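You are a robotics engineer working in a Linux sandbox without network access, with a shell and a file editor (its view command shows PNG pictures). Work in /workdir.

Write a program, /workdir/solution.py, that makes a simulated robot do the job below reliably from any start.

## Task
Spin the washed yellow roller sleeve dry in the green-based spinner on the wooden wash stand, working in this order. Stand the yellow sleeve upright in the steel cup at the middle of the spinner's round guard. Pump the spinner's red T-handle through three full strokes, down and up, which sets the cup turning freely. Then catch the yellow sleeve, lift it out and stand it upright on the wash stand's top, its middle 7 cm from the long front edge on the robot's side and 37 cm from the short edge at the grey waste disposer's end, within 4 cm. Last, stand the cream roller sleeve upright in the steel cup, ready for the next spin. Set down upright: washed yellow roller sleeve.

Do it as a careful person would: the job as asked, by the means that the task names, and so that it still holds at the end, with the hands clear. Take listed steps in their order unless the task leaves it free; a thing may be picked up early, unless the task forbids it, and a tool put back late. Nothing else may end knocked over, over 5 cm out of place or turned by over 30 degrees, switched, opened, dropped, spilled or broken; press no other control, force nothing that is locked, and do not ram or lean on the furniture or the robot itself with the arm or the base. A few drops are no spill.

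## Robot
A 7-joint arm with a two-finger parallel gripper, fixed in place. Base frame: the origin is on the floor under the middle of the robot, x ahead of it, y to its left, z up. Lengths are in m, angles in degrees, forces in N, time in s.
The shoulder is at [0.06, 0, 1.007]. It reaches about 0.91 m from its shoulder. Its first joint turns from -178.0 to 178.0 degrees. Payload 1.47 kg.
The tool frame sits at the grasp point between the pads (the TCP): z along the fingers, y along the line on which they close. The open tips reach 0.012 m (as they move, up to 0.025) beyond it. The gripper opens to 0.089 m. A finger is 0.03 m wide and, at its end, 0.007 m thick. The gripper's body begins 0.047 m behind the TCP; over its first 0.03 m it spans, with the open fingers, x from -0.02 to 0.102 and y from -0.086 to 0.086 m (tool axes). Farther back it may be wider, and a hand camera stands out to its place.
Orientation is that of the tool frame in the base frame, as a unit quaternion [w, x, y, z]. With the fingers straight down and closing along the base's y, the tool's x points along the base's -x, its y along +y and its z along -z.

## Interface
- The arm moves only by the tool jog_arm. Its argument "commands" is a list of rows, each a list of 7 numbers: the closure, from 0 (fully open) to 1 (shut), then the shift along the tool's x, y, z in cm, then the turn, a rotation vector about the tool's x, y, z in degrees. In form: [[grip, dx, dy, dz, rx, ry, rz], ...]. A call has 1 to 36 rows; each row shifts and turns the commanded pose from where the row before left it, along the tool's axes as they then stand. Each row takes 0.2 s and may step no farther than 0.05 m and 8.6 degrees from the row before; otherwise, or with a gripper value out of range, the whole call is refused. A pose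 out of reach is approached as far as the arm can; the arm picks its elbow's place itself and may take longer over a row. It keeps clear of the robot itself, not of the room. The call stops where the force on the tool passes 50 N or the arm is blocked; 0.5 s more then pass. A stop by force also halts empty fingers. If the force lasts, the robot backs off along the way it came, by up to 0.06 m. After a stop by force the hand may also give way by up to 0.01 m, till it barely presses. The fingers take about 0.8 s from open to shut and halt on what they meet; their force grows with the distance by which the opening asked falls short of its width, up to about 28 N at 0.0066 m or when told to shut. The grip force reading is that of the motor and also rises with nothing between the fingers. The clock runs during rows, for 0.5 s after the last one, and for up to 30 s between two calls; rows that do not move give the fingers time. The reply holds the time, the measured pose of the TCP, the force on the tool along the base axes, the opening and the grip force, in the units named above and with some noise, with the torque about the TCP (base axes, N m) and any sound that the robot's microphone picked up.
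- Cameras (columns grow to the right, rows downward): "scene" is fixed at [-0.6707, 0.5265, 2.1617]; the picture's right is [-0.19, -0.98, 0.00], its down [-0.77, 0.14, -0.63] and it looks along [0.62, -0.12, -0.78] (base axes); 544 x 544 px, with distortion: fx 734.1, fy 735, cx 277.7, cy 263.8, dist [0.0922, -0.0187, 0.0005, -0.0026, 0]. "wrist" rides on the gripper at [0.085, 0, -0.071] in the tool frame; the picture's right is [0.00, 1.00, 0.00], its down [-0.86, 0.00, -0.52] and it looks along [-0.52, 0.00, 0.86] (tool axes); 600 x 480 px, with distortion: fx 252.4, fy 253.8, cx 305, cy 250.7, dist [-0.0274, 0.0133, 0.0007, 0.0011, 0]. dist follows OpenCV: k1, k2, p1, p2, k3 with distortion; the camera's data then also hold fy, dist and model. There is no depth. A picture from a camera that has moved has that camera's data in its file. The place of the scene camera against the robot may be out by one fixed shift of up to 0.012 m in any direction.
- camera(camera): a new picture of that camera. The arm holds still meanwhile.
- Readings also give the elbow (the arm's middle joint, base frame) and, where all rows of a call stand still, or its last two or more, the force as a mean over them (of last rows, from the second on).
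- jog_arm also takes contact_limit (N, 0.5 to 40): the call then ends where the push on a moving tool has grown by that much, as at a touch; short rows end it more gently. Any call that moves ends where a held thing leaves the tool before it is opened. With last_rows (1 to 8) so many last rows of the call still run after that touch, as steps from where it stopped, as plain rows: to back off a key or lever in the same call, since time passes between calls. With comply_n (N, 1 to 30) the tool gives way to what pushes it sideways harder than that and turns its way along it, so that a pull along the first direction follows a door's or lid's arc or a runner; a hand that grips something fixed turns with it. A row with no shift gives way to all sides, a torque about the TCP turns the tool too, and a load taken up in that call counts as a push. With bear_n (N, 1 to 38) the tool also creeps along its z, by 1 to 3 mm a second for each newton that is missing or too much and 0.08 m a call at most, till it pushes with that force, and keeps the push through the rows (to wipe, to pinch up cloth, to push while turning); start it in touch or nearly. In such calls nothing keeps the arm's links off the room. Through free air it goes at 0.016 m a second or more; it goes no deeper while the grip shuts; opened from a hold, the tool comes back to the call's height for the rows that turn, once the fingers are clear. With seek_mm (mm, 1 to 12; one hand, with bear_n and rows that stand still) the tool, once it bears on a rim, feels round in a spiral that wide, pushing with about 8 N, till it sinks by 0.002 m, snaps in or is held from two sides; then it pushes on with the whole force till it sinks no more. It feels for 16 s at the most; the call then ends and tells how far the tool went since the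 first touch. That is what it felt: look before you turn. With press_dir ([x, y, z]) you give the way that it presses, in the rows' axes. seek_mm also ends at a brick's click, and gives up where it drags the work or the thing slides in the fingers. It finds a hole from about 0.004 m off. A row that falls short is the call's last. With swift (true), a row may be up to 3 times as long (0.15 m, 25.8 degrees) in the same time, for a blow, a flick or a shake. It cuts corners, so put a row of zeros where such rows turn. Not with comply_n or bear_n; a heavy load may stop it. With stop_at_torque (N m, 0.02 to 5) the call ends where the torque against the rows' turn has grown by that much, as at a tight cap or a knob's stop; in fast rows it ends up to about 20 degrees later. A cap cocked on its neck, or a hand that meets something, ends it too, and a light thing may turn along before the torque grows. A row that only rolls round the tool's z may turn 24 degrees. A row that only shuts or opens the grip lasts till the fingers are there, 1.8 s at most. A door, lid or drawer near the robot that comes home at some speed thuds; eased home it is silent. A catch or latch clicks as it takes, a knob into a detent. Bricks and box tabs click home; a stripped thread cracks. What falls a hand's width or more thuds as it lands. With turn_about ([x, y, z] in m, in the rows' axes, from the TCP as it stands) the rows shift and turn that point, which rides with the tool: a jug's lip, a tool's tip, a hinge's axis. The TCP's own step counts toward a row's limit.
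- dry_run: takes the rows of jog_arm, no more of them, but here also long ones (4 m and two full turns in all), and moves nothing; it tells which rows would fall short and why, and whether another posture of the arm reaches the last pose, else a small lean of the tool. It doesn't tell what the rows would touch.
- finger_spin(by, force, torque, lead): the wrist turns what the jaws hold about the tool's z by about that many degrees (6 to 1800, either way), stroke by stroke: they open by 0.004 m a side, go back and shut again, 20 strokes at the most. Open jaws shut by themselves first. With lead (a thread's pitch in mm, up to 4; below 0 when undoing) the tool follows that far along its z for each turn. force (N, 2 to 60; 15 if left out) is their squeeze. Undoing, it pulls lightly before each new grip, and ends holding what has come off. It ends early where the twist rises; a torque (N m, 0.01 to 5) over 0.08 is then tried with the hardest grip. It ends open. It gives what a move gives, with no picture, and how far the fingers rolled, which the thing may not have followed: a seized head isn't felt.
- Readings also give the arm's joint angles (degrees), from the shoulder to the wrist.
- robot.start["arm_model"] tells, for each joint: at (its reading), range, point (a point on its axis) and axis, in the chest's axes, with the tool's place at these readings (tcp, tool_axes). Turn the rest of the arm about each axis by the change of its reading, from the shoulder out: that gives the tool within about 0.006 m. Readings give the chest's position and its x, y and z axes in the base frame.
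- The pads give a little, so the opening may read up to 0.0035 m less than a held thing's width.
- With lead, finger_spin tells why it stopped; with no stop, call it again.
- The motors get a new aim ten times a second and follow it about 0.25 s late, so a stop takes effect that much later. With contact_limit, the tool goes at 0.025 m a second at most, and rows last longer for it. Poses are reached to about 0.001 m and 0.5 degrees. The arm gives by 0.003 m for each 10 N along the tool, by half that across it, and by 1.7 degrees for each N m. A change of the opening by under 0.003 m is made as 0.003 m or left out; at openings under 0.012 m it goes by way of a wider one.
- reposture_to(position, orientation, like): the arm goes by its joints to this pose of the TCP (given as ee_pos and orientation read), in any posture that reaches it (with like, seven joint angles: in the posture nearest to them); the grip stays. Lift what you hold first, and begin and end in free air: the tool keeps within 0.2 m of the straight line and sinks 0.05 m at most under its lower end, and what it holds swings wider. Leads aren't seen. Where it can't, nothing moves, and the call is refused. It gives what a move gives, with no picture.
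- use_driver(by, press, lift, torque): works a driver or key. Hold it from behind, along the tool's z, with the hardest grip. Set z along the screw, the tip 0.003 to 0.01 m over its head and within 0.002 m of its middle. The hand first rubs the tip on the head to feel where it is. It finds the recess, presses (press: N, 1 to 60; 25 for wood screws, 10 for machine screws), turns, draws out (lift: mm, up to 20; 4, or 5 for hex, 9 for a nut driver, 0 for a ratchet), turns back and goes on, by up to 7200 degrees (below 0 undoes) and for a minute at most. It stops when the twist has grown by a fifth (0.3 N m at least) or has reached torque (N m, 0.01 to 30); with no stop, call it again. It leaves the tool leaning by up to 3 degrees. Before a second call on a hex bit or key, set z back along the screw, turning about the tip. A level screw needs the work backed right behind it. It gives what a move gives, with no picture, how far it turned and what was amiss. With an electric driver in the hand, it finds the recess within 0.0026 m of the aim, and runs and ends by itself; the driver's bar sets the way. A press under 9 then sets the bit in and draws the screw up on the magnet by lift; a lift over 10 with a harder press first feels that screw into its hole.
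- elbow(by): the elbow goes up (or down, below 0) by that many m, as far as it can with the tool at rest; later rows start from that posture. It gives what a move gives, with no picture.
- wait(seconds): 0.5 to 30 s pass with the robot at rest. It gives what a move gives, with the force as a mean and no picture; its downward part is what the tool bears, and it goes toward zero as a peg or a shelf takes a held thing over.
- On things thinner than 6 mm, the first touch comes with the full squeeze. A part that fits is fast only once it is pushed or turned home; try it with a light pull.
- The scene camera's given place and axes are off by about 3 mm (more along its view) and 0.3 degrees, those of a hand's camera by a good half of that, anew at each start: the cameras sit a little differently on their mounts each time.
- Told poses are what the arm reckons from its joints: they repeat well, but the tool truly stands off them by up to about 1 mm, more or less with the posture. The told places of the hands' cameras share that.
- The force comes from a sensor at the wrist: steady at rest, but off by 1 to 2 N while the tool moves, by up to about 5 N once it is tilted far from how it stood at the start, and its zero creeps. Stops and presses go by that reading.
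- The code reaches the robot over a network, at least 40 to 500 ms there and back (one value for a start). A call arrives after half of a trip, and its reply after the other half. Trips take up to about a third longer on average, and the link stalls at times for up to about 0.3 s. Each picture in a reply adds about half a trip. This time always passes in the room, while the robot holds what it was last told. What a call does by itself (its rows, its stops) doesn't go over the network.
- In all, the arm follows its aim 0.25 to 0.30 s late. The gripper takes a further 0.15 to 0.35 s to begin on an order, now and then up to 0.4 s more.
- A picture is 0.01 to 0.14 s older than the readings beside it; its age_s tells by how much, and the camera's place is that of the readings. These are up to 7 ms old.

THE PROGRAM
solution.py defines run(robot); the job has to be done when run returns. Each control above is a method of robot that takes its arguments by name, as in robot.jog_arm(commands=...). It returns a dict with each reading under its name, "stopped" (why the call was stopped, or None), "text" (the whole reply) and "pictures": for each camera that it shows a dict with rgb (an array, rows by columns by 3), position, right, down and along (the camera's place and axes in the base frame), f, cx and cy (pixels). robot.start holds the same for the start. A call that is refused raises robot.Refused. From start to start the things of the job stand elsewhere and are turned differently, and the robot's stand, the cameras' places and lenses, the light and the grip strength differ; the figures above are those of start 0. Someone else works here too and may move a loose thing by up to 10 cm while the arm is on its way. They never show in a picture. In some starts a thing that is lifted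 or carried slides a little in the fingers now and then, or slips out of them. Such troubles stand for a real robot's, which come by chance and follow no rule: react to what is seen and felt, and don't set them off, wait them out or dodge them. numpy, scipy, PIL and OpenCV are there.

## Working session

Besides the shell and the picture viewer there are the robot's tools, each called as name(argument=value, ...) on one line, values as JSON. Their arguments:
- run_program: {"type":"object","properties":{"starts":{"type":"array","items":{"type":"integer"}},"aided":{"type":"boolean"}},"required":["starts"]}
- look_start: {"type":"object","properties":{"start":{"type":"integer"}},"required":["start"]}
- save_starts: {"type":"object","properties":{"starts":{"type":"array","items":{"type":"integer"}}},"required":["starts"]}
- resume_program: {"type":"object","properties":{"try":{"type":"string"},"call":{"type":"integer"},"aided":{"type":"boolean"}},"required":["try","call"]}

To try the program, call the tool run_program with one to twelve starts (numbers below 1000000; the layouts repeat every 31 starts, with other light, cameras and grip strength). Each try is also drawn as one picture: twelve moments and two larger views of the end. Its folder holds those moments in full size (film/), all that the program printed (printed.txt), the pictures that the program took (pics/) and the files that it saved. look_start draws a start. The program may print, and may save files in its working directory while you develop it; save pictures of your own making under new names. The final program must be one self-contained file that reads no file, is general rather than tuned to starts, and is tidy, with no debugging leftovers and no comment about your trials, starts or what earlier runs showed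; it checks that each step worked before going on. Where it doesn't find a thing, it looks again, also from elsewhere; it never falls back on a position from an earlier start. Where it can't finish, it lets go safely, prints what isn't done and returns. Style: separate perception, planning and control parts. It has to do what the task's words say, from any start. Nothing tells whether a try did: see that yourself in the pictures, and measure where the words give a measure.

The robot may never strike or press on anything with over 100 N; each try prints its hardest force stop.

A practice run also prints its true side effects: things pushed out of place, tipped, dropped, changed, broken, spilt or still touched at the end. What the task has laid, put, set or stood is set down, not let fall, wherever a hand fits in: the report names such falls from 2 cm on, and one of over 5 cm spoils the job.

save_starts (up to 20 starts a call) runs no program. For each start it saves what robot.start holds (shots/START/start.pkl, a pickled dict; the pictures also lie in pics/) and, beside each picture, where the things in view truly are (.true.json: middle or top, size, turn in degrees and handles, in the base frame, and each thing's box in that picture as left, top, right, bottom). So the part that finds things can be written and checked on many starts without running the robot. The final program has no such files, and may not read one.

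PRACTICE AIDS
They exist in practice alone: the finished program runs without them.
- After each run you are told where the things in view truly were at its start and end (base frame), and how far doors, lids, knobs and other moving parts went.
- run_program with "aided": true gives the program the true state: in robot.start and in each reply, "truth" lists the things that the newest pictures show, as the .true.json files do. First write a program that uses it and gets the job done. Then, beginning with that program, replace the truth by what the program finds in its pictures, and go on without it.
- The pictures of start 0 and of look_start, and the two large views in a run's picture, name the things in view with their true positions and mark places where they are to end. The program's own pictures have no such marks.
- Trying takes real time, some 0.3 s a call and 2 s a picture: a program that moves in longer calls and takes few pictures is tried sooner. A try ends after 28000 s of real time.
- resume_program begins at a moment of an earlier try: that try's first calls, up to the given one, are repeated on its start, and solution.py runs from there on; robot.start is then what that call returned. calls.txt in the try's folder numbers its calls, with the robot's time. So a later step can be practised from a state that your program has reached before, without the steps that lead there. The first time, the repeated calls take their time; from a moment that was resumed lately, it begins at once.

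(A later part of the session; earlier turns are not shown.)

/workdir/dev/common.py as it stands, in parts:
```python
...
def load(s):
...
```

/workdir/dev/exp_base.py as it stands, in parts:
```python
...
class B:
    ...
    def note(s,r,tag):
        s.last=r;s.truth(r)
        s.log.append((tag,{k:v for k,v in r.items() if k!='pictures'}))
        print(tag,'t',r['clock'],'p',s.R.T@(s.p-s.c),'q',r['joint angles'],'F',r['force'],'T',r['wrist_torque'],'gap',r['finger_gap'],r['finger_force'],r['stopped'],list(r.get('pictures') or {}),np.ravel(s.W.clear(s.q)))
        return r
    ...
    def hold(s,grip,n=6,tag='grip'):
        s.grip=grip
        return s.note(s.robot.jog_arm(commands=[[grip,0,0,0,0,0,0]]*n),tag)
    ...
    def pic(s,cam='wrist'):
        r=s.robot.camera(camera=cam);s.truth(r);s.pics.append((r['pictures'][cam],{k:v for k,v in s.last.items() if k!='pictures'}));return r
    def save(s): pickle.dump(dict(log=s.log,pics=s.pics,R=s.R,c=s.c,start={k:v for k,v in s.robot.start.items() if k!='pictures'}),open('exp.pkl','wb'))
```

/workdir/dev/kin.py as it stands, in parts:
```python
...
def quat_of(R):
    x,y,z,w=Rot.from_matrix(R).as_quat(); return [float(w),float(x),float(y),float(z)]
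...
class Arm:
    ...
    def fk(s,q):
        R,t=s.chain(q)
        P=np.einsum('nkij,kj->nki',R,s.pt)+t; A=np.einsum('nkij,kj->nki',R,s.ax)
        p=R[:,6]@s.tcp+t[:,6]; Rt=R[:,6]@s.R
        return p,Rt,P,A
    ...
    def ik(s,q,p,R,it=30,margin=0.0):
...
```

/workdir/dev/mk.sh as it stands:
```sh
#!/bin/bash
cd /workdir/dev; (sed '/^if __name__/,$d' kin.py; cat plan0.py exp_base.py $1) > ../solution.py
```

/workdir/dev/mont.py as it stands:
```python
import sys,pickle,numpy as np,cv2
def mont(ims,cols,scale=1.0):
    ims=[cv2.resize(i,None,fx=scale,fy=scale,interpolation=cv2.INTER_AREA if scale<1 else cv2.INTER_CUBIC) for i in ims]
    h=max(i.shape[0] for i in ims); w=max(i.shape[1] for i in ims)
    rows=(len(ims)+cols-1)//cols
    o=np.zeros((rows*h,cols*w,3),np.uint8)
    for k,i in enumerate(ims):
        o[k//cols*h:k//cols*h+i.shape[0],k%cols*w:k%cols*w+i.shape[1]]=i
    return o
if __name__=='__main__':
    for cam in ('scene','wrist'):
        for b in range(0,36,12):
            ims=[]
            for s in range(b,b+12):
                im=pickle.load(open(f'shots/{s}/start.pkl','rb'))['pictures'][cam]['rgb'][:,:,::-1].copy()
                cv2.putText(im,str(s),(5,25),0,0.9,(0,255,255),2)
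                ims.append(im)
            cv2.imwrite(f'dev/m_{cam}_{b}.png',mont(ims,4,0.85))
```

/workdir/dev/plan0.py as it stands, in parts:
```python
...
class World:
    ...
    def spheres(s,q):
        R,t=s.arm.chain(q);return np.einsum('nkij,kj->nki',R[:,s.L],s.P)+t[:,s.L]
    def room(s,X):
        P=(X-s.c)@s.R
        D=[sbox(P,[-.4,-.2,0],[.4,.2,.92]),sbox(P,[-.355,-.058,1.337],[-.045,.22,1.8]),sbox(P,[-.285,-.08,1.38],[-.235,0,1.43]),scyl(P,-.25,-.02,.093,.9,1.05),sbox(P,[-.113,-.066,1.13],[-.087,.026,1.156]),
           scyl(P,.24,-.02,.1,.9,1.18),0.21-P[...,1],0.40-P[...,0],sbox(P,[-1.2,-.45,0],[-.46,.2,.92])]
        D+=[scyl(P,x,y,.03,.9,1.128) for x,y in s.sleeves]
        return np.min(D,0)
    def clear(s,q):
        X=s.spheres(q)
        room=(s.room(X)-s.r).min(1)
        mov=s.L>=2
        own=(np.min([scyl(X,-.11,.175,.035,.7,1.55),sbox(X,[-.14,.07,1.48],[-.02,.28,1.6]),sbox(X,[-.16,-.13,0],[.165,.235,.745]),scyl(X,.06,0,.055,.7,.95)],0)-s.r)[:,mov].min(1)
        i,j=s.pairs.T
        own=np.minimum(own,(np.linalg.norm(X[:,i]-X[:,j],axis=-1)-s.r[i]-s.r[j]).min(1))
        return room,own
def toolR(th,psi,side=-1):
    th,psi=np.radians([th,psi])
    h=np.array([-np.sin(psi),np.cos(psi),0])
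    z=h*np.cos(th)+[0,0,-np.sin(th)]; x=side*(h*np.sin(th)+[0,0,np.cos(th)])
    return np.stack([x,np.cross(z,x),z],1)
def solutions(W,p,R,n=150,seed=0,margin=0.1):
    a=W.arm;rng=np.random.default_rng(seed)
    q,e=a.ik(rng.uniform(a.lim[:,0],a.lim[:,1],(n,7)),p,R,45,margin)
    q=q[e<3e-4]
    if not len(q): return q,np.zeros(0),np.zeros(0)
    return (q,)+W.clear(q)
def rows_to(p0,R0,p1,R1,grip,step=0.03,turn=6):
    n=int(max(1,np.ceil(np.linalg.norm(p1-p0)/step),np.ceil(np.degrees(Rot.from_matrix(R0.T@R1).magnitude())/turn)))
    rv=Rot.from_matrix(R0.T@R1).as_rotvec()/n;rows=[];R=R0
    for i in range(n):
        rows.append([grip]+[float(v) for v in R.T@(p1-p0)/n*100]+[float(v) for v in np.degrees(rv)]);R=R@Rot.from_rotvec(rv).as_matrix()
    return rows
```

View /workdir/dev/o.png

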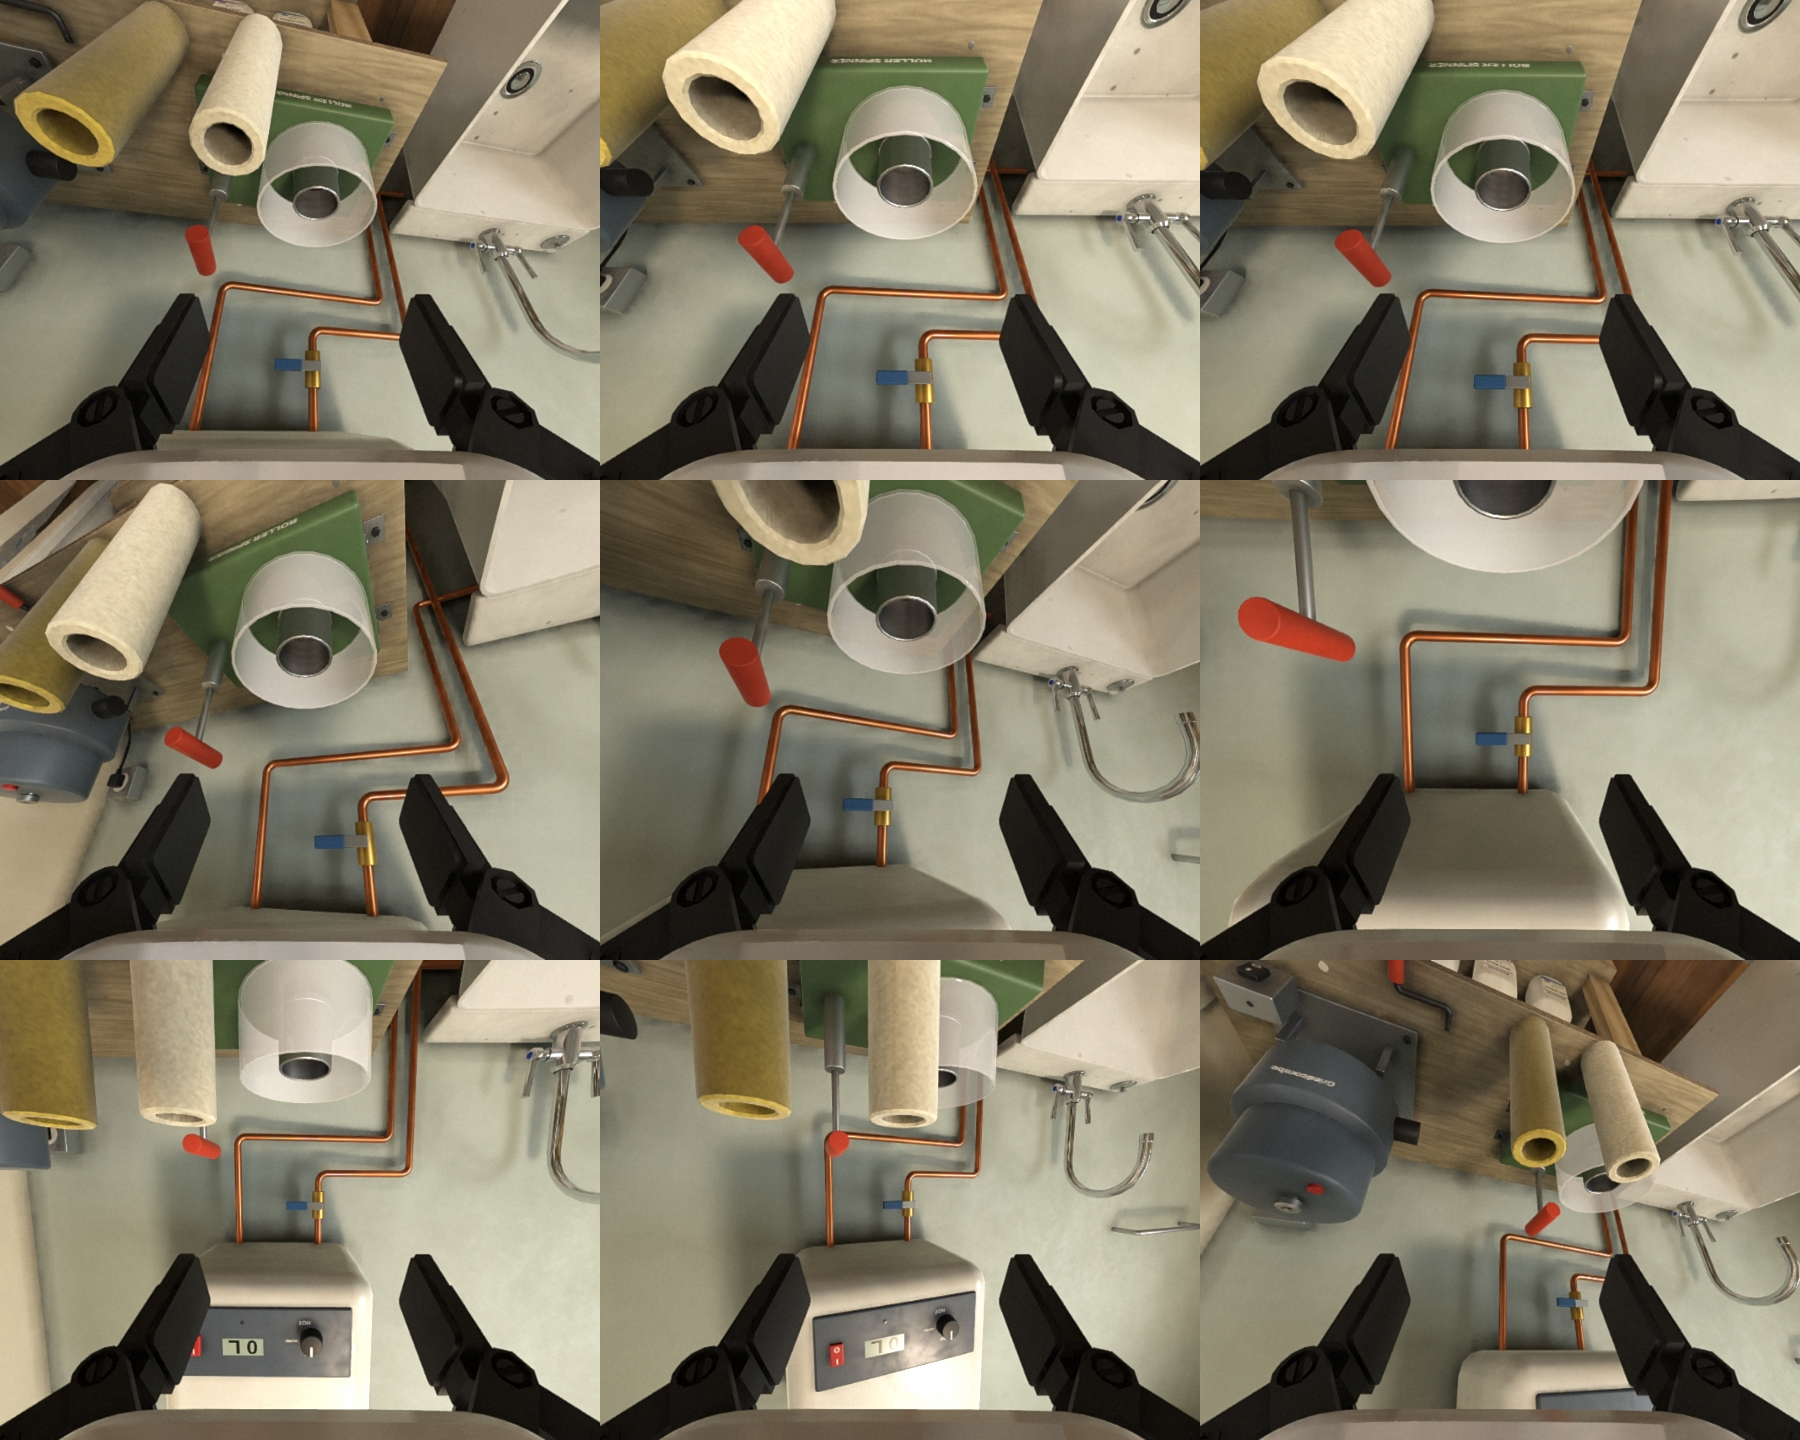

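```bash
cd /workdir/dev; cat >> plan0.py <<'E'
def follow(W,q,poses,step=0.02):
    a=W.arm;out=[q]
    for (p0,R0),(p1,R1) in zip(poses[:-1],poses[1:]):
        rv=Rot.from_matrix(R0.T@R1).as_rotvec();n=int(max(1,np.ceil(np.linalg.norm(p1-p0)/step),np.ceil(np.linalg.norm(rv)/0.07)))
        for u in np.linspace(0,1,n+1)[1:]:
            q,e=a.ik(q,p0+(p1-p0)*u,R0@Rot.from_rotvec(rv*u).as_matrix(),3);out.append(q)
    return np.stack(out,1)
def best_posture(W,poses,qnow):
    q,r,o=solutions(W,*poses[0],250,margin=0.2);q=q[(r>0)&(o>0.01)]
    Q=follow(W,q,poses);sc=[]
    for path in Q:
        r,o=W.clear(path);m=np.minimum(path-W.arm.lim[:,0],W.arm.lim[:,1]-path).min();j=np.abs(np.diff(path,axis=0)).max()
        X=W.spheres(path);ra=(W.room(X)-W.r)[:,W.L<6].min()
        sc.append((min(ra/0.04,o.min()/0.04,m/0.3,0.25/j,1)-0.03*np.linalg.norm(path[0]-qnow),ra,o.min(),m,j))
    sc=np.array(sc);i=np.argmax(sc[:,0]);print('posture',sc[i],np.round(np.degrees(Q[i,0])),np.round(np.degrees(Q[i,-1])))
    return Q[i,0]
def free(W,a,b):
    r,o=W.clear(np.linspace(a,b,int(np.abs(a-b).max()/0.05)+2));return r.min()>0.025 and o.min()>0.01
def rrt(W,a,b):
    if free(W,a,b): return [a,b]
    rng=np.random.default_rng(0);best=None
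    for k in range(1500):
        v=np.clip((a+b)/2+rng.normal(0,0.3+k/1500,7),W.arm.lim[:,0]+.1,W.arm.lim[:,1]-.1)
        L=np.linalg.norm(v-a)+np.linalg.norm(v-b)
        if (best is None or L<best[0]) and free(W,v,v) and free(W,a,v) and free(W,v,b): best=(L,v)
        if best and k>200: break
    return [a,best[1],b]
E
cat >> exp_base.py <<'E'
    def goto(s,poses):
        poses=[(s.R@P+s.c,s.R@R) for P,R in poses]
        q=best_posture(s.W,poses,s.q);path=rrt(s.W,s.q,q)
        for a,b in zip(path[:-1],path[1:]):
            for qq in np.linspace(a,b,int(np.abs(a-b).max()/0.8)+2)[1:]:
                p,R,_,_=s.arm.fk(qq)
                r=s.robot.reposture_to(position=[float(v) for v in p[0]],orientation=quat_of(R[0]),like=[float(v) for v in np.degrees(qq)])
                s.last=r;print('repo',r['clock'],np.round(np.degrees(s.q-qq),1))
        s.hold(s.grip,2,'settle')
    def go(s,P,R,tag='go',step=0.03,**kw):
        rows=rows_to(s.p,s.Rt,s.R@np.array(P)+s.c,s.R@R,s.grip,step)+[[s.grip,0,0,0,0,0,0]]*(0 if kw else 2)
        return s.note(s.robot.jog_arm(commands=rows,**kw),tag)
    def show(s,*names):
        for n in names: print('   ',n,{k:(s.R.T@(np.array(v)-s.c) if k=='centre' else v) for k,v in s.th.get(n,{}).items() if k in('centre','yaw','tilt','now')})
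E
cat > e2.py <<'E'
def run(robot):
    b=B(robot);Y=np.array([*b.sl[0],0.9+0.19]);A=np.array
    R1=toolR(25,25);R2=toolR(25,10);h=lambda R:R[:,2]*[1,1,0]/np.linalg.norm(R[:2,2])
    g=Y-0.006*R1[:,2];cup=A([-.25,-.0205,.952+.19])-0.006*R2[:,2]
    P=[(g-0.1*h(R1)+[0,0,.02],R1),(g,R1),(g+[0,0,.17],R1),(A([-.1,-.15,1.26]),R2),(cup+[0,-.05,.115],R2),(cup+[0,0,.09],R2),(cup,R2),(cup-0.12*R2[:,2]+[0,0,.02],R2)]
    b.goto(P);b.pic();b.go(*P[1]);b.pic();b.hold(1,1);b.pic();b.show('washed roller sleeve')
    b.go(*P[2]);b.pic();b.show('washed roller sleeve');b.note(robot.wait(seconds=1),'wait')
    for k in (3,4,5): b.go(*P[k])
    b.pic();b.pic('scene');b.show('washed roller sleeve')
    print(b.go(cup-[0,0,.005],R2,step=0.01,contact_limit=4)['text']);b.note(robot.wait(seconds=1),'wait');b.pic();b.show('washed roller sleeve')
    b.hold(0,1);b.go(*P[7]);b.pic();b.show('washed roller sleeve')
    b.W.sleeves[0]=(-.25,-.02)
    R3=toolR(45,0,1);H=A([-.1,-.025,1.143])-0.008*R3[:,2]
    P=[(H-0.1*R3[:,2],R3),(H,R3),(H-[0,0,.08],R3)]
    b.go(A([-.2,-.25,1.27]),R2)
    b.goto(P);b.hold(0.4,1);b.pic();b.go(*P[1]);b.hold(1,1);b.pic()
    for dz in (.02,.04,.06,.075,.08,.083,.06,.03,0,-.003):
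        b.go(H-[0,0,dz],R3,'pump %.3f'%dz,step=0.01);b.pic();b.show('roller spinner plunger','roller spinner spindle','washed roller sleeve')
    for k in range(2):
        b.go(H-[0,0,.08],R3,step=0.02);b.pic();b.show('roller spinner plunger','roller spinner spindle','washed roller sleeve')
        b.go(H,R3,step=0.02)
    b.hold(0.4,1);b.go(*P[0])
    for k in range(8):
        b.pic();b.show('roller spinner plunger','roller spinner spindle','washed roller sleeve');b.note(robot.wait(seconds=0.5 if k<3 else 4),'wait')
    b.save()
E
./mk.sh e2.py
```

```text
(no output)
```

run_program(starts=[1], aided=true)

```text
start 1: the program crashed; ended at 3 s after 2 calls; force stops 0; side effects: none; picture: runs/006_start1/film.png
truly, at the start (base frame, m): washed roller sleeve middle [0.376, 0.351, 1.014], turned 2.0 degrees; roller spinner cup top [0.318, 0.615, 0.952], turned -45.0 degrees; roller spinner plunger middle [0.424, 0.509, 1.122], slid to -0.0 (shut 0.0, open 0.08); wash stand top top [0.509, 0.453, 0.9], turned -45.0 degrees; roller sleeve middle [0.283, 0.429, 1.014], turned -60.0 degrees; water heater switch middle [0.404, 0.475, 1.415], turned to -7.0 degrees (shut -7.0, open 7.0); water heater thermostat middle [0.279, 0.59, 1.405], turned to 0.0 degrees (shut 0.0, open 160.0); waste disposer reset button middle [0.612, 0.265, 1.162], slid to -0.0 (shut 0.0, open 0.003)
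truly, at the end (base frame, m): washed roller sleeve middle [0.376, 0.351, 1.014], turned 2.0 degrees; roller spinner cup top [0.318, 0.615, 0.952], turned -45.0 degrees; roller spinner plunger middle [0.424, 0.509, 1.122], slid to -0.0 (shut 0.0, open 0.08); wash stand top top [0.509, 0.453, 0.9], turned -45.0 degrees; roller sleeve middle [0.283, 0.429, 1.014], turned -60.0 degrees; water heater thermostat middle [0.279, 0.59, 1.405], turned to 0.0 degrees (shut 0.0, open 160.0); water heater switch middle [0.404, 0.475, 1.415], turned to -7.0 degrees (shut -7.0, open 7.0); roller spinner spindle middle [0.318, 0.615, 0.97], turned to 0.0 degrees (shut 0.0, open 360.0)
truly, parts that move: roller spinner plunger slides from 0 (shut) to 80 (open) mm: -0 at the start, -0 to -0 on the way, -0 at the end; water heater switch turns from -7 (shut) to 7 (open) degrees: -7 at the start, -7 to -7 on the way, -7 at the end; water heater thermostat turns from 0 (shut) to 160 (open) degrees: 0 at the start, 0 to 0 on the way, 0 at the end; waste disposer reset button slides from 0 (shut) to 3 (open) mm: -0 at the start, -0 to -0 on the way, -0 at the end; roller spinner spindle turns from 0 (shut) to 360 (open) degrees: 0 at the start, 0 to 0 on the way, 0 at the end
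posture [0.8103 0.0459 0.0839 0.4754 0.156 ] [-51.  86. 145. 144. 102. -62.  39.] [ -1.  20. 106. 100.  98. -55.  76.]
repo 2.7 [-0.6  0.   1.   0.2 -0.5 -0.   0.2]
Traceback (most recent call last):
  File "solution.py", line 199, in run
    b.goto(P);b.pic();b.go(*P[1]);b.pic();b.hold(1,1);b.pic();b.show('washed roller sleeve')
    ~~~~~~^^^
  File "solution.py", line 186, in goto
    r=s.robot.reposture_to(position=[float(v) for v in p[0]],orientation=quat_of(R[0]),like=[float(v) for v in np.degrees(qq)])
Refused: it found no way there; nothing moved
```

```bash
cd /workdir/dev; cat > t2.py <<'E'
from common import *
exec(open('kin.py').read().split("if __name__")[0]);exec(open('plan0.py').read())
np.set_printoptions(precision=3,suppress=True,linewidth=150)
d,th,R,c=load(1);a=Arm(d)
sl=[(R.T@(np.array(th[n]['centre'])-c))[:2] for n in ('washed roller sleeve','roller sleeve')]
W=World(a,R,c,sl)
path=rrt(W,a.at,np.radians([-51,86,145,144,102,-62,39]))
print(np.degrees(path))
for x,y in zip(path[:-1],path[1:]):
    for q in np.linspace(x,y,int(np.abs(x-y).max()/0.8)*3+4): print(np.round(np.degrees(q)),a.fk(q)[0],np.ravel(W.clear(q)))
E
python3 t2.py; cat ../runs/006_start1/calls.txt; tail -3 ../runs/006_start1/printed.txt
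```

```text
[[  54.18     2.27    -0.8     33.9      0.02   143.62  -126.52 ]
 [   5.281   37.058  119.385   82.939   28.386   44.551  -44.479]
 [ -51.      86.     145.     144.     102.     -62.      39.   ]]
[  54.    2.   -1.   34.    0.  144. -127.] [[0.227 0.225 1.373]] [0.237 0.053]
[  49.    6.   13.   39.    3.  133. -117.] [[0.227 0.315 1.345]] [0.175 0.063]
[  43.   10.   26.   45.    6.  122. -108.] [[0.208 0.396 1.315]] [0.111 0.077]
[ 38.  14.  39.  50.   9. 111. -99.] [[0.174 0.464 1.291]] [0.082 0.089]
[ 32.  18.  53.  56.  13. 100. -90.] [[0.128 0.517 1.281]] [0.082 0.102]
[ 27.  22.  66.  61.  16.  89. -81.] [[0.076 0.552 1.288]] [0.078 0.119]
[ 22.  25.  79.  67.  19.  78. -72.] [[0.026 0.569 1.316]] [0.081 0.14 ]
[ 16.  29.  93.  72.  22.  67. -63.] [[-0.016  0.567  1.362]] [0.099 0.157]
[ 11.  33. 106.  77.  25.  56. -54.] [[-0.048  0.546  1.422]] [0.13  0.138]
[  5.  37. 119.  83.  28.  45. -44.] [[-0.068  0.506  1.489]] [0.173 0.104]
[  5.  37. 119.  83.  28.  45. -44.] [[-0.068  0.506  1.489]] [0.173 0.104]
[ -1.  42. 122.  90.  37.  33. -35.] [[0.004 0.523 1.497]] [0.149 0.142]
[ -7.  48. 125.  97.  45.  21. -26.] [[0.083 0.532 1.488]] [0.098 0.135]
[-13.  53. 128. 103.  53.   9. -17.] [[0.161 0.528 1.463]] [0.048 0.128]
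[-20.  59. 131. 110.  61.  -3.  -7.] [[0.23  0.51  1.423]] [0.034 0.121]
[-26.  64. 134. 117.  69. -15.   2.] [[0.286 0.479 1.369]] [0.047 0.113]
[-32.  70. 136. 124.  77. -26.  11.] [[0.325 0.436 1.307]] [0.041 0.106]
[-38.  75. 139. 130.  86. -38.  20.] [[0.347 0.382 1.241]] [0.028 0.099]
[-45.  81. 142. 137.  94. -50.  30.] [[0.352 0.319 1.175]] [0.038 0.091]
[-51.  86. 145. 144. 102. -62.  39.] [[0.342 0.25  1.112]] [0.046 0.084]
1 2.7 s reposture_to
Refused: it found no way there; nothing moved
```

```bash
cd /workdir/dev; cat > e3.py <<'E'
def run(robot):
    b=B(robot);rng=np.random.default_rng(1);a=b.arm;rec=[]
    def attempt(qq):
        q0=b.q;p,R,_,_=a.fk(qq);t0=b.last['clock']
        path=np.linspace(q0,qq,20);P=a.fk(path)[0];r,o=b.W.clear(path)
        sink=min(P[0,2],P[-1,2])-P[:,2].min();dev=np.linalg.norm(P-np.linspace(P[0],P[-1],20),axis=1).max()
        try:
            res=robot.reposture_to(position=[float(v) for v in p[0]],orientation=quat_of(R[0]),like=[float(v) for v in np.degrees(qq)]);b.last=res
            out='ok dt %.1f err %s'%(res['clock']-t0,np.round(np.degrees(b.q-qq)))
        except robot.Refused as e: out='REFUSED '+str(e)[:25]
        print('step %3.0f sink %.2f dev %.2f room %.2f own %.2f'%(np.degrees(np.abs(qq-q0).max()),sink,dev,r.min(),o.min()),np.round(np.degrees(qq)),out)
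    for q in ([38,14,39,50,9,111,-99],[22,25,79,67,19,78,-72],[32,18,53,56,13,100,-90],[27,22,66,61,16,89,-81],[22,25,79,67,19,78,-72],[5,37,119,83,28,45,-44]): attempt(np.radians(q))
    n=0
    while n<45:
        sc=rng.choice([0.1,0.3,0.6,1.0]);qq=np.clip(b.q+rng.normal(0,sc,7),a.lim[:,0]+.2,a.lim[:,1]-.2)
        path=np.linspace(b.q,qq,30);r,o=b.W.clear(path);P=a.fk(path)[0]
        if r.min()<0.06 or o.min()<0.0 or P[:,2].min()<1.05 or P[-1,2]>1.5 or np.linalg.norm(P[-1]-[.25,.25,1.25])>0.3: continue
        n+=1;attempt(qq)
E
./mk.sh e3.py
```

```text
(no output)
```

run_program(starts=[1], aided=true)

```text
start 1: the program ran to its end; ended at 79 s after 51 calls; force stops 0; side effects: none; picture: runs/007_start1/film.png
truly, at the start (base frame, m): washed roller sleeve middle [0.376, 0.351, 1.014], turned 2.0 degrees; roller spinner cup top [0.318, 0.615, 0.952], turned -45.0 degrees; roller spinner plunger middle [0.424, 0.509, 1.122], slid to -0.0 (shut 0.0, open 0.08); wash stand top top [0.509, 0.453, 0.9], turned -45.0 degrees; roller sleeve middle [0.283, 0.429, 1.014], turned -60.0 degrees; water heater switch middle [0.404, 0.475, 1.415], turned to -7.0 degrees (shut -7.0, open 7.0); water heater thermostat middle [0.279, 0.59, 1.405], turned to 0.0 degrees (shut 0.0, open 160.0); waste disposer reset button middle [0.612, 0.265, 1.162], slid to -0.0 (shut 0.0, open 0.003)
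truly, at the end (base frame, m): washed roller sleeve middle [0.376, 0.351, 1.014], turned 2.0 degrees; roller spinner cup top [0.318, 0.615, 0.952], turned -45.0 degrees; roller spinner plunger middle [0.424, 0.509, 1.122], slid to -0.0 (shut 0.0, open 0.08); wash stand top top [0.509, 0.453, 0.9], turned -45.0 degrees; roller sleeve middle [0.283, 0.429, 1.014], turned -60.0 degrees; water heater switch middle [0.404, 0.475, 1.415], turned to -7.0 degrees (shut -7.0, open 7.0)
truly, parts that move: roller spinner plunger slides from 0 (shut) to 80 (open) mm: -0 at the start, -0 to -0 on the way, -0 at the end; water heater switch turns from -7 (shut) to 7 (open) degrees: -7 at the start, -7 to -7 on the way, -7 at the end; water heater thermostat turns from 0 (shut) to 160 (open) degrees: 0 at the start, 0 to 0 on the way, 0 at the end; waste disposer reset button slides from 0 (shut) to 3 (open) mm: -0 at the start, -0 to -0 on the way, -0 at the end; roller spinner spindle turns from 0 (shut) to 360 (open) degrees: 0 at the start, 0 to 0 on the way, 0 at the end; waste disposer shaft turns from 0 (shut) to 360 (open) degrees: 0 at the start, 0 to 0 on the way, 0 at the end; waste disposer switch turns from -7 (shut) to 7 (open) degrees: -7 at the start, -7 to -7 on the way, -7 at the end
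46.  34.] ok dt 1.1 err [ 4.  1. -4. -2. -0.  1. -1.]
step   8 sink 0.00 dev 0.00 room 0.18 own 0.05 [ 64.  20.  51.  13. -24. 148.  25.] ok dt 1.9 err [-0. -0. -1.  0.  1. -0. -0.]
step  14 sink 0.00 dev 0.00 room 0.14 own 0.05 [ 66.  22.  40.   8. -20. 133.  10.] ok dt 1.2 err [ 0.  0.  0. -0. -0.  0.  0.]
step   9 sink 0.00 dev 0.00 room 0.14 own 0.04 [ 74.  21.  44.   8. -25. 124.  16.] ok dt 1.0 err [ 1. -0. -5.  0.  4. -0. -0.]
step  10 sink 0.00 dev 0.00 room 0.09 own 0.03 [ 65.  26.  41.   9. -27. 127.  26.] ok dt 1.1 err [ 0. -0. -6.  1.  6. -0. -0.]
step  12 sink 0.00 dev 0.00 room 0.09 own 0.05 [ 65.  13.  32.  14. -17. 134.  23.] ok dt 2.0 err [-0.  1.  3. -1. -3.  0.  0.]
step   9 sink 0.00 dev 0.00 room 0.20 own 0.05 [ 68.  17.  39.   9. -11. 134.  32.] ok dt 1.9 err [-0.  0.  1. -0. -1. -0.  0.]
step  12 sink 0.00 dev 0.00 room 0.08 own 0.05 [ 65.  30.  41.   9. -25. 138.  26.] ok dt 2.2 err [ -5. -15. -25.  27.  26. -13.  -4.]
step   8 sink 0.00 dev 0.00 room 0.07 own 0.06 [ 67.  19.   8.  36.  -7. 132.  22.] ok dt 1.2 err [-3.  1.  6. -2. -2.  1.  1.]
step  12 sink 0.00 dev 0.00 room 0.07 own 0.05 [ 69.  23.  18.  40.  -4. 133.  12.] ok dt 1.9 err [-1.  0.  2. -0. -1.  0.  0.]
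step  41 sink 0.00 dev 0.01 room 0.10 own 0.03 [ 99.   6.  -7.  59. -27. 162. -29.] ok dt 1.7 err [-3. -0.  4. -0. -0.  0.  1.]
step   6 sink 0.00 dev 0.00 room 0.16 own 0.03 [ 90.  11.  -2.  65. -21. 161. -33.] ok dt 1.8 err [ 2. -0. -2.  0.  0. -0. -1.]
step  11 sink 0.00 dev 0.00 room 0.16 own 0.03 [ 96.   3. -15.  58. -31. 160. -36.] ok dt 1.9 err [-8.  0.  9. -0. -0.  0.  1.]
step  14 sink 0.00 dev 0.00 room 0.08 own 0.04 [ 82.  17.  -7.  57. -28. 159. -38.] ok dt 1.9 err [ 1.  0. -1.  0. -0. -0. -0.]
step  47 sink 0.00 dev 0.05 room 0.07 own 0.04 [ 38.  24. -18.  19. -49. 150.   8.] ok dt 1.9 err [ 2. -3. -3.  5.  3. -2.  3.]
step  31 sink 0.00 dev 0.03 room 0.11 own 0.04 [ 39.  -3.  11.  28. -30. 136.  11.] ok dt 2.3 err [ 14.   0. -11.  -1.  -3.   1.   1.]
step   8 sink 0.00 dev 0.00 room 0.25 own 0.04 [ 48.  -3.   4.  28. -28. 139.  20.] ok dt 1.0 err [ 5. -1. -4.  1. -0. -0.  1.]
step  28 sink 0.00 dev 0.00 room 0.17 own 0.04 [ 24.   4.  -3.  12. -17. 143.  28.] ok dt 1.3 err [ 1.  1. -2. -1.  1.  0. -0.]
step   9 sink 0.00 dev 0.00 room 0.17 own 0.07 [ 22.   6.  -6.  15.  -7. 148.  21.] ok dt 1.1 err [-2. -0.  3.  1. -1. -0.  0.]
step  12 sink 0.00 dev 0.00 room 0.18 own 0.07 [ 24.   2.  -1.  23. -10. 149.  33.] ok dt 1.3 err [ 1. -2. -1.  4.  0. -2.  0.]
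```

```bash
cd /workdir; head -32 runs/007_start1/printed.txt
```

```text
step  40 sink 0.00 dev 0.02 room 0.08 own 0.05 [ 38.  14.  39.  50.   9. 111. -99.] ok dt 2.5 err [ 0.  0.  0. -0. -0.  0. -0.]
step  40 sink 0.01 dev 0.03 room 0.08 own 0.09 [ 22.  25.  79.  67.  19.  78. -72.] ok dt 2.4 err [ 46. -14. -71.  -2.  30.  11. -13.]
step  45 sink 0.00 dev 0.02 room 0.08 own 0.05 [ 32.  18.  53.  56.  13. 100. -90.] ok dt 1.8 err [-0. -0. -0.  1.  1. -0. -0.]
step  13 sink 0.00 dev 0.00 room 0.07 own 0.10 [ 27.  22.  66.  61.  16.  89. -81.] ok dt 1.1 err [ 0. -0. -1. -0.  0.  0. -0.]
step  14 sink 0.00 dev 0.00 room 0.07 own 0.12 [ 22.  25.  79.  67.  19.  78. -72.] ok dt 1.1 err [-0. -0. -0.  0.  0.  0. -0.]
step  40 sink 0.00 dev 0.03 room 0.08 own 0.11 [  5.  37. 119.  83.  28.  45. -44.] ok dt 1.7 err [ 0.  0.  0. -0. -0.  0.  0.]
step  82 sink 0.00 dev 0.12 room 0.07 own 0.11 [ -4.  10.  79.  91.  11. 128. -44.] ok dt 2.7 err [ 0. -1. -1.  0.  0. -0. -1.]
step  12 sink 0.00 dev 0.00 room 0.07 own 0.09 [ -1.  13.  90.  81.   8. 135. -52.] ok dt 1.1 err [ 0. -0. -0.  0. -0. -0. -0.]
step  10 sink 0.00 dev 0.00 room 0.12 own 0.09 [  4.  12.  89.  80.  -1. 136. -51.] ok dt 1.3 err [ 0. -1. -1.  0.  0.  0. -1.]
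step   7 sink 0.00 dev 0.00 room 0.12 own 0.05 [  2.   5.  94.  85.  -5. 141. -51.] ok dt 1.0 err [ 1.  1. -1. -0. -0.  0.  1.]
step  17 sink 0.00 dev 0.00 room 0.16 own 0.03 [  4.   2. 104.  90. -12. 159. -61.] ok dt 1.2 err [ 3.  1. -3.  0.  1.  0.  2.]
step  65 sink 0.00 dev 0.09 room 0.14 own 0.03 [ 41.   6.  38.  26. -43. 120.   4.] ok dt 2.3 err [-4.  0.  5.  0. -1.  0.  0.]
step  73 sink 0.00 dev 0.05 room 0.11 own 0.01 [ 85.  36.  55.  11. -42. 151.  77.] ok dt 2.4 err [-14. -11.  -8.  23.  22. -11.   2.]
step  32 sink 0.00 dev 0.01 room 0.13 own 0.04 [ 66.  26.  38.  21. -23. 143. 111.] ok dt 1.7 err [-1. -2. -4.  3.  4. -2. -0.]
step  15 sink 0.00 dev 0.00 room 0.12 own 0.05 [ 65.  20.  31.  27. -11. 126. 110.] ok dt 1.1 err [ 0.  0. -1.  0.  0.  0. -0.]
step  26 sink 0.00 dev 0.01 room 0.09 own 0.05 [ 40.  25.  41.  30.  -6. 136.  99.] ok dt 1.6 err [-2. -2.  0.  4.  1. -2. -0.]
step   7 sink 0.00 dev 0.00 room 0.09 own 0.09 [ 36.  18.  34.  35.   2. 135.  99.] ok dt 1.0 err [-3.  1.  6.  0. -2. -0.  1.]
step   7 sink 0.00 dev 0.00 room 0.11 own 0.09 [ 27.  12.  47.  30.   3. 139. 102.] ok dt 1.1 err [ 5.  1. -5. -3.  0.  1. -0.]
step  11 sink 0.00 dev 0.00 room 0.11 own 0.08 [ 32.  21.  34.  16.  -4. 137.  98.] ok dt 2.0 err [ 0.  0.  0. -0. -1.  0.  0.]
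step   6 sink 0.00 dev 0.00 room 0.11 own 0.08 [ 38.  16.  38.  15.   2. 139.  92.] ok dt 1.1 err [ 1.  1.  0. -2. -2.  1.  1.]
step   6 sink 0.00 dev 0.00 room 0.19 own 0.06 [ 44.  18.  38.  15.  -4. 145.  99.] ok dt 1.0 err [ 1.  0. -2. -1.  0.  0.  0.]
step  11 sink 0.00 dev 0.00 room 0.19 own 0.06 [ 51.  15.  37.  12.   7. 147.  88.] ok dt 1.9 err [-1.  0.  6. -0. -4. -0.  1.]
step  16 sink 0.00 dev 0.00 room 0.24 own 0.02 [ 46.  11.  45.  10.  19. 157.  87.] ok dt 1.3 err [-2. -0.  4.  1. -2. -0. -0.]
step  10 sink 0.00 dev 0.00 room 0.27 own 0.02 [ 34.   1.  46.  17.  17. 153.  81.] ok dt 1.1 err [ 6.  2.  0. -2. -4.  1.  2.]
step  37 sink 0.00 dev 0.01 room 0.24 own 0.02 [ 59.   2.  10.  23.   6. 129.  97.] ok dt 1.7 err [-29.  -2.  27.   4.   2.  -2.  -1.]
step  19 sink 0.00 dev 0.03 room 0.14 own 0.04 [ 21.  14.  21.  38.  -8. 136.  77.] ok dt 1.3 err [-2.  0.  3. -0. -1.  0.  1.]
step  47 sink 0.00 dev 0.02 room 0.13 own 0.08 [ 45.  19.  49.  24. -17. 151.  31.] ok dt 1.8 err [-0. -2. -6.  3.  5. -2. -2.]
step  13 sink 0.00 dev 0.01 room 0.16 own 0.06 [ 41.  12.  29.  38. -18. 159.  37.] ok dt 1.2 err [-3.  1.  4. -0. -0.  0.  2.]
step  20 sink 0.00 dev 0.01 room 0.16 own 0.04 [ 43.   2.  36.  18. -14. 159.  48.] ok dt 1.3 err [ 1.  0. -0. -0. -1. -0. -0.]
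step  10 sink 0.00 dev 0.00 room 0.27 own 0.03 [ 54.   0.  42.  13. -20. 156.  42.] ok dt 1.1 err [ 3.  1.  4. -2. -6.  1.  1.]
step   7 sink 0.00 dev 0.00 room 0.27 own 0.02 [ 62.   6.  53.  12. -24. 153.  37.] ok dt 1.1 err [ 1. -0. -3.  0.  2. -0. -1.]
step   7 sink 0.00 dev 0.00 room 0.23 own 0.02 [ 57.  12.  53.  19. -22. 146.  34.] ok dt 1.1 err [ 4.  1. -4. -2. -0.  1. -1.]
```

```bash
cd /workdir/dev; sed -i 's/int(np.abs(a-b).max()\/0.8)+2/int(np.abs(a-b).max()\/0.35)+2/' exp_base.py; ./mk.sh e2.py
```

```text
(no output)
```

run_program(starts=[1], aided=true)

```text
start 1: the program crashed; ended at 46 s after 33 calls; force stops 0; side effects: none; picture: runs/008_start1/film.png
truly, at the start (base frame, m): washed roller sleeve middle [0.376, 0.351, 1.014], turned 2.0 degrees; roller spinner cup top [0.318, 0.615, 0.952], turned -45.0 degrees; roller spinner plunger middle [0.424, 0.509, 1.122], slid to -0.0 (shut 0.0, open 0.08); wash stand top top [0.509, 0.453, 0.9], turned -45.0 degrees; roller sleeve middle [0.283, 0.429, 1.014], turned -60.0 degrees; water heater switch middle [0.404, 0.475, 1.415], turned to -7.0 degrees (shut -7.0, open 7.0); water heater thermostat middle [0.279, 0.59, 1.405], turned to 0.0 degrees (shut 0.0, open 160.0); waste disposer reset button middle [0.612, 0.265, 1.162], slid to -0.0 (shut 0.0, open 0.003)
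truly, at the end (base frame, m): washed roller sleeve middle [0.317, 0.615, 1.066], turned -5.0 degrees; roller spinner plunger middle [0.424, 0.509, 1.122], slid to -0.0 (shut 0.0, open 0.08); wash stand top top [0.509, 0.453, 0.9], turned -45.0 degrees; roller sleeve middle [0.284, 0.428, 1.014], turned -50.0 degrees; water heater thermostat middle [0.279, 0.59, 1.405], turned to 0.0 degrees (shut 0.0, open 160.0); water heater switch middle [0.404, 0.475, 1.415], turned to -7.0 degrees (shut -7.0, open 7.0); roller spinner spindle middle [0.318, 0.615, 0.97], turned to 0.1 degrees (shut 0.0, open 360.0); water heater inlet valve middle [0.432, 0.724, 1.23], turned to 90.0 degrees (shut 90.0, open 0.0)
truly, parts that move: roller spinner plunger slides from 0 (shut) to 80 (open) mm: -0 at the start, -0 to -0 on the way, -0 at the end; water heater switch turns from -7 (shut) to 7 (open) degrees: -7 at the start, -7 to -7 on the way, -7 at the end; water heater thermostat turns from 0 (shut) to 160 (open) degrees: 0 at the start, 0 to 0 on the way, 0 at the end; waste disposer reset button slides from 0 (shut) to 3 (open) mm: -0 at the start, -0 to -0 on the way, -0 at the end; roller spinner spindle turns from 0 (shut) to 360 (open) degrees: 0 at the start, -0.4 to 0.1 on the way, 0.1 at the end; waste disposer shaft turns from 0 (shut) to 360 (open) degrees: 0 at the start, 0 to 0 on the way, 0 at the end; waste disposer switch turns from -7 (shut) to 7 (open) degrees: -7 at the start, -7 to -7 on the way, -7 at the end; water heater inlet valve turns from 90 (shut) to 0 (open) degrees: 90 at the start, 90 to 90 on the way, 90 at the end
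0262  1.1469] q [36.3, 24.6, 59.8, 90.0, 91.9, -42.6, 80.8] F [0.6, -0.9, -0.9] T [0.1, -0.01, 0.13] gap 0.0269 23.0 stopped in row 10: the force on the tool changed by as much as was asked; the commanded pose now lies on the row's line, as far along as the tool got [] [0.0366 0.1121]
clock: 38.2
ee_pos: [0.3144, 0.6106, 1.1469]
orientation: [0.478, -0.391, 0.746, 0.25]
force: [0.6, -0.9, -0.9]
wrist_torque: [0.1, -0.01, 0.13]
finger_gap: 0.0269
finger_force: 23.0
joint angles: [36.3, 24.6, 59.8, 90.0, 91.9, -42.6, 80.8]
elbow: [0.151, 0.1229, 1.2617]
joints allow a turn about the tool's z of: [90.0, -250.0]
chest position: [-0.0, -0.0, 1.0069]
chest axes: [[1.0, 0.0, 0.0], [0.0, 1.0, 0.0], [0.0, 0.0, 1.0]]
stopped in row 10: the force on the tool changed by as much as was asked; the commanded pose now lies on the row's line, as far along as the tool got
wait t 39.8 p [-0.2492 -0.0262  1.1472] q [36.4, 25.0, 60.1, 89.0, 92.9, -43.1, 79.3] F [0.6, -0.9, 0.1] T [0.13, -0.02, 0.14] gap 0.0269 23.1 None [] [0.0382 0.113 ]
    washed roller sleeve {'centre': array([-0.2517, -0.0198,  1.066 ]), 'yaw': -6.0, 'tilt': 1}
grip t 41.9 p [-0.249  -0.0262  1.147 ] q [36.4, 25.0, 60.1, 89.1, 92.9, -43.0, 79.4] F [0.6, -1.1, -0.5] T [0.11, 0.0, 0.17] gap 0.0887 0.0 None [] [0.0377 0.113 ]
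go t 43.9 p [-0.2311 -0.1325  1.2155] q [14.4, -4.7, 68.5, 95.1, 135.7, -34.3, 55.6] F [0.4, -0.9, -0.6] T [0.1, -0.01, 0.11] gap 0.0887 0.0 None [] [0.0569 0.0272]
    washed roller sleeve {'centre': array([-0.2503, -0.0212,  1.066 ]), 'yaw': -5.0, 'tilt': 0}
go t 46.2 p [-0.2    -0.2505  1.2699] q [52.1, -22.6, 28.2, 100.1, 155.9, -42.9, 38.2] F [0.6, -1.1, -0.7] T [0.13, -0.01, 0.16] gap 0.0887 0.0 None [] [0.1242 0.0254]
posture [0.2726 0.0146 0.0146 1.083  0.1084] [  9. -22.  41. 112.  12.  40.   3.] [ -4.   1.  59. 119. -27.  17.  32.]
Traceback (most recent call last):
  File "solution.py", line 209, in run
    b.goto(P);b.hold(0.4,1);b.pic();b.go(*P[1]);b.hold(1,1);b.pic()
    ~~~~~~^^^
  File "solution.py", line 182, in goto
    q=best_posture(s.W,poses,s.q);path=rrt(s.W,s.q,q)
                                       ~~~^^^^^^^^^^^
  File "solution.py", line 130, in rrt
    return [a,best[1],b]
              ~~~~^^^
TypeError: 'NoneType' object is not subscriptable
```

```bash
cd /workdir; head -24 runs/008_start1/printed.txt | cut -c1-190; cd dev; cat > pics.py <<'E'
import sys,glob,cv2
from mont import mont
fs=sorted(glob.glob(sys.argv[1]+'/pics/*.png'))
sel=sys.argv[2].split(',') if len(sys.argv)>2 and sys.argv[2]!='all' else None
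sc=float(sys.argv[3]) if len(sys.argv)>3 else 1
cols=int(sys.argv[4]) if len(sys.argv)>4 else 3
ims=[]
for k,f in enumerate(fs):
    n=f.split('/')[-1][:-4]
    if sel is None and k<2: continue
    if sel and n not in sel and str(int(n[:3])) not in sel: continue
    im=cv2.imread(f)
    if 'wrist' in n: im=im[::-1,::-1].copy()
    cv2.putText(im,n,(5,22),0,0.7,(0,255,255),2);ims.append(im)
cv2.imwrite('/workdir/dev/o.png',mont(ims,cols,sc))
E
python3 pics.py ../runs/008_start1 all 0.8 4
```

```text
posture [0.8103 0.0459 0.0839 0.4754 0.156 ] [-51.  86. 145. 144. 102. -62.  39.] [ -1.  20. 106. 100.  98. -55.  76.]
repo 2.4 [ 0.   0.2  0.4 -0.5 -0.4  0.3  0.2]
repo 3.8 [ 0.1  0.1  0.1 -0.1 -0.1  0.1  0.1]
repo 5.0 [ 0.9  0.3 -0.4 -0.7 -0.6  0.4  0.4]
repo 6.3 [ 0.5 -0.1 -0.7 -0.3  0.2  0.3  0. ]
repo 7.5 [-0.5 -0.3  0.1  0.3  0.5 -0.2 -0.1]
repo 9.0 [ 0.4  0.2  0.1 -0.1 -0.8 -0.1  0.8]
repo 10.2 [ 0.   0.1 -0.   0.  -0.2  0.2  0.2]
repo 11.4 [-0.6 -0.7 -0.1 -0.3  1.2  0.7 -0.4]
repo 13.6 [-49.4 -35.1   8.8  -1.6  41.7  43.7  -6.8]
repo 14.9 [-39.8 -29.9   4.3   0.5  25.1  39.9   1.3]
repo 16.6 [-12.9 -10.1  -1.4  -0.3  10.   15.   -2.6]
repo 17.8 [-15.8 -11.2  -2.   -1.5  13.   17.2  -9. ]
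settle t 18.8 p [ 0.023  -0.2618  1.1124] q [-66.0, 74.3, 143.0, 141.6, 115.9, -45.4, 29.4] F [1.1, -0.7, -0.4] T [0.08, 0.05, 0.19] gap 0.0887 0.1 None [] [0.0504 0.0997]
go t 20.9 p [-0.0195 -0.1713  1.0931] q [-59.5, 55.1, 131.3, 137.2, 102.6, -29.0, 43.8] F [0.8, -0.9, -0.6] T [0.11, 0.03, 0.15] gap 0.0887 0.0 None [] [0.0102 0.121 ]
grip t 23.3 p [-0.0197 -0.1715  1.0941] q [-59.9, 54.9, 131.5, 137.4, 102.3, -28.7, 44.3] F [1.5, -0.9, 2.1] T [0.09, -0.05, 0.15] gap 0.0303 21.3 None [] [0.0104 0.1206]
    washed roller sleeve {'centre': array([-0.0233, -0.1648,  1.014 ]), 'yaw': 9.0, 'tilt': 1}
go t 25.7 p [-0.0194 -0.1701  1.2614] q [-38.6, 52.4, 137.2, 100.2, 118.6, -56.9, 23.7] F [0.9, -0.9, -1.1] T [0.11, 0.04, 0.16] gap 0.0269 22.9 None [] [0.1037 0.1293]
    washed roller sleeve {'centre': array([-0.0233, -0.1648,  1.181 ]), 'yaw': 9.0, 'tilt': 1}
wait t 27.5 p [-0.0196 -0.1701  1.2612] q [-38.6, 52.4, 137.1, 100.2, 118.6, -56.9, 23.7] F [0.9, -0.8, -1.0] T [0.1, 0.04, 0.15] gap 0.0269 22.7 None [] [0.1033 0.1293]
go t 29.2 p [-0.0998 -0.1496  1.2599] q [-42.8, 27.9, 135.9, 102.1, 113.4, -50.3, 53.5] F [0.5, -0.9, -1.3] T [0.13, -0.02, 0.12] gap 0.0269 22.4 None [] [0.0933 0.1385]
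go t 31.7 p [-0.2498 -0.0755  1.2603] q [37.2, 23.7, 69.4, 69.8, 106.6, -56.9, 57.1] F [0.2, -0.9, -1.0] T [0.09, -0.02, 0.11] gap 0.0269 22.6 None [] [0.0561 0.1073]
go t 33.2 p [-0.2483 -0.0257  1.2335] q [42.9, 32.0, 65.3, 62.6, 101.4, -55.6, 54.9] F [0.3, -1.0, -1.1] T [0.11, -0.03, 0.11] gap 0.0269 22.8 None [] [0.0252 0.1178]
    washed roller sleeve {'centre': array([-0.251 , -0.0191,  1.153 ]), 'yaw': -6.0, 'tilt': 1}
```

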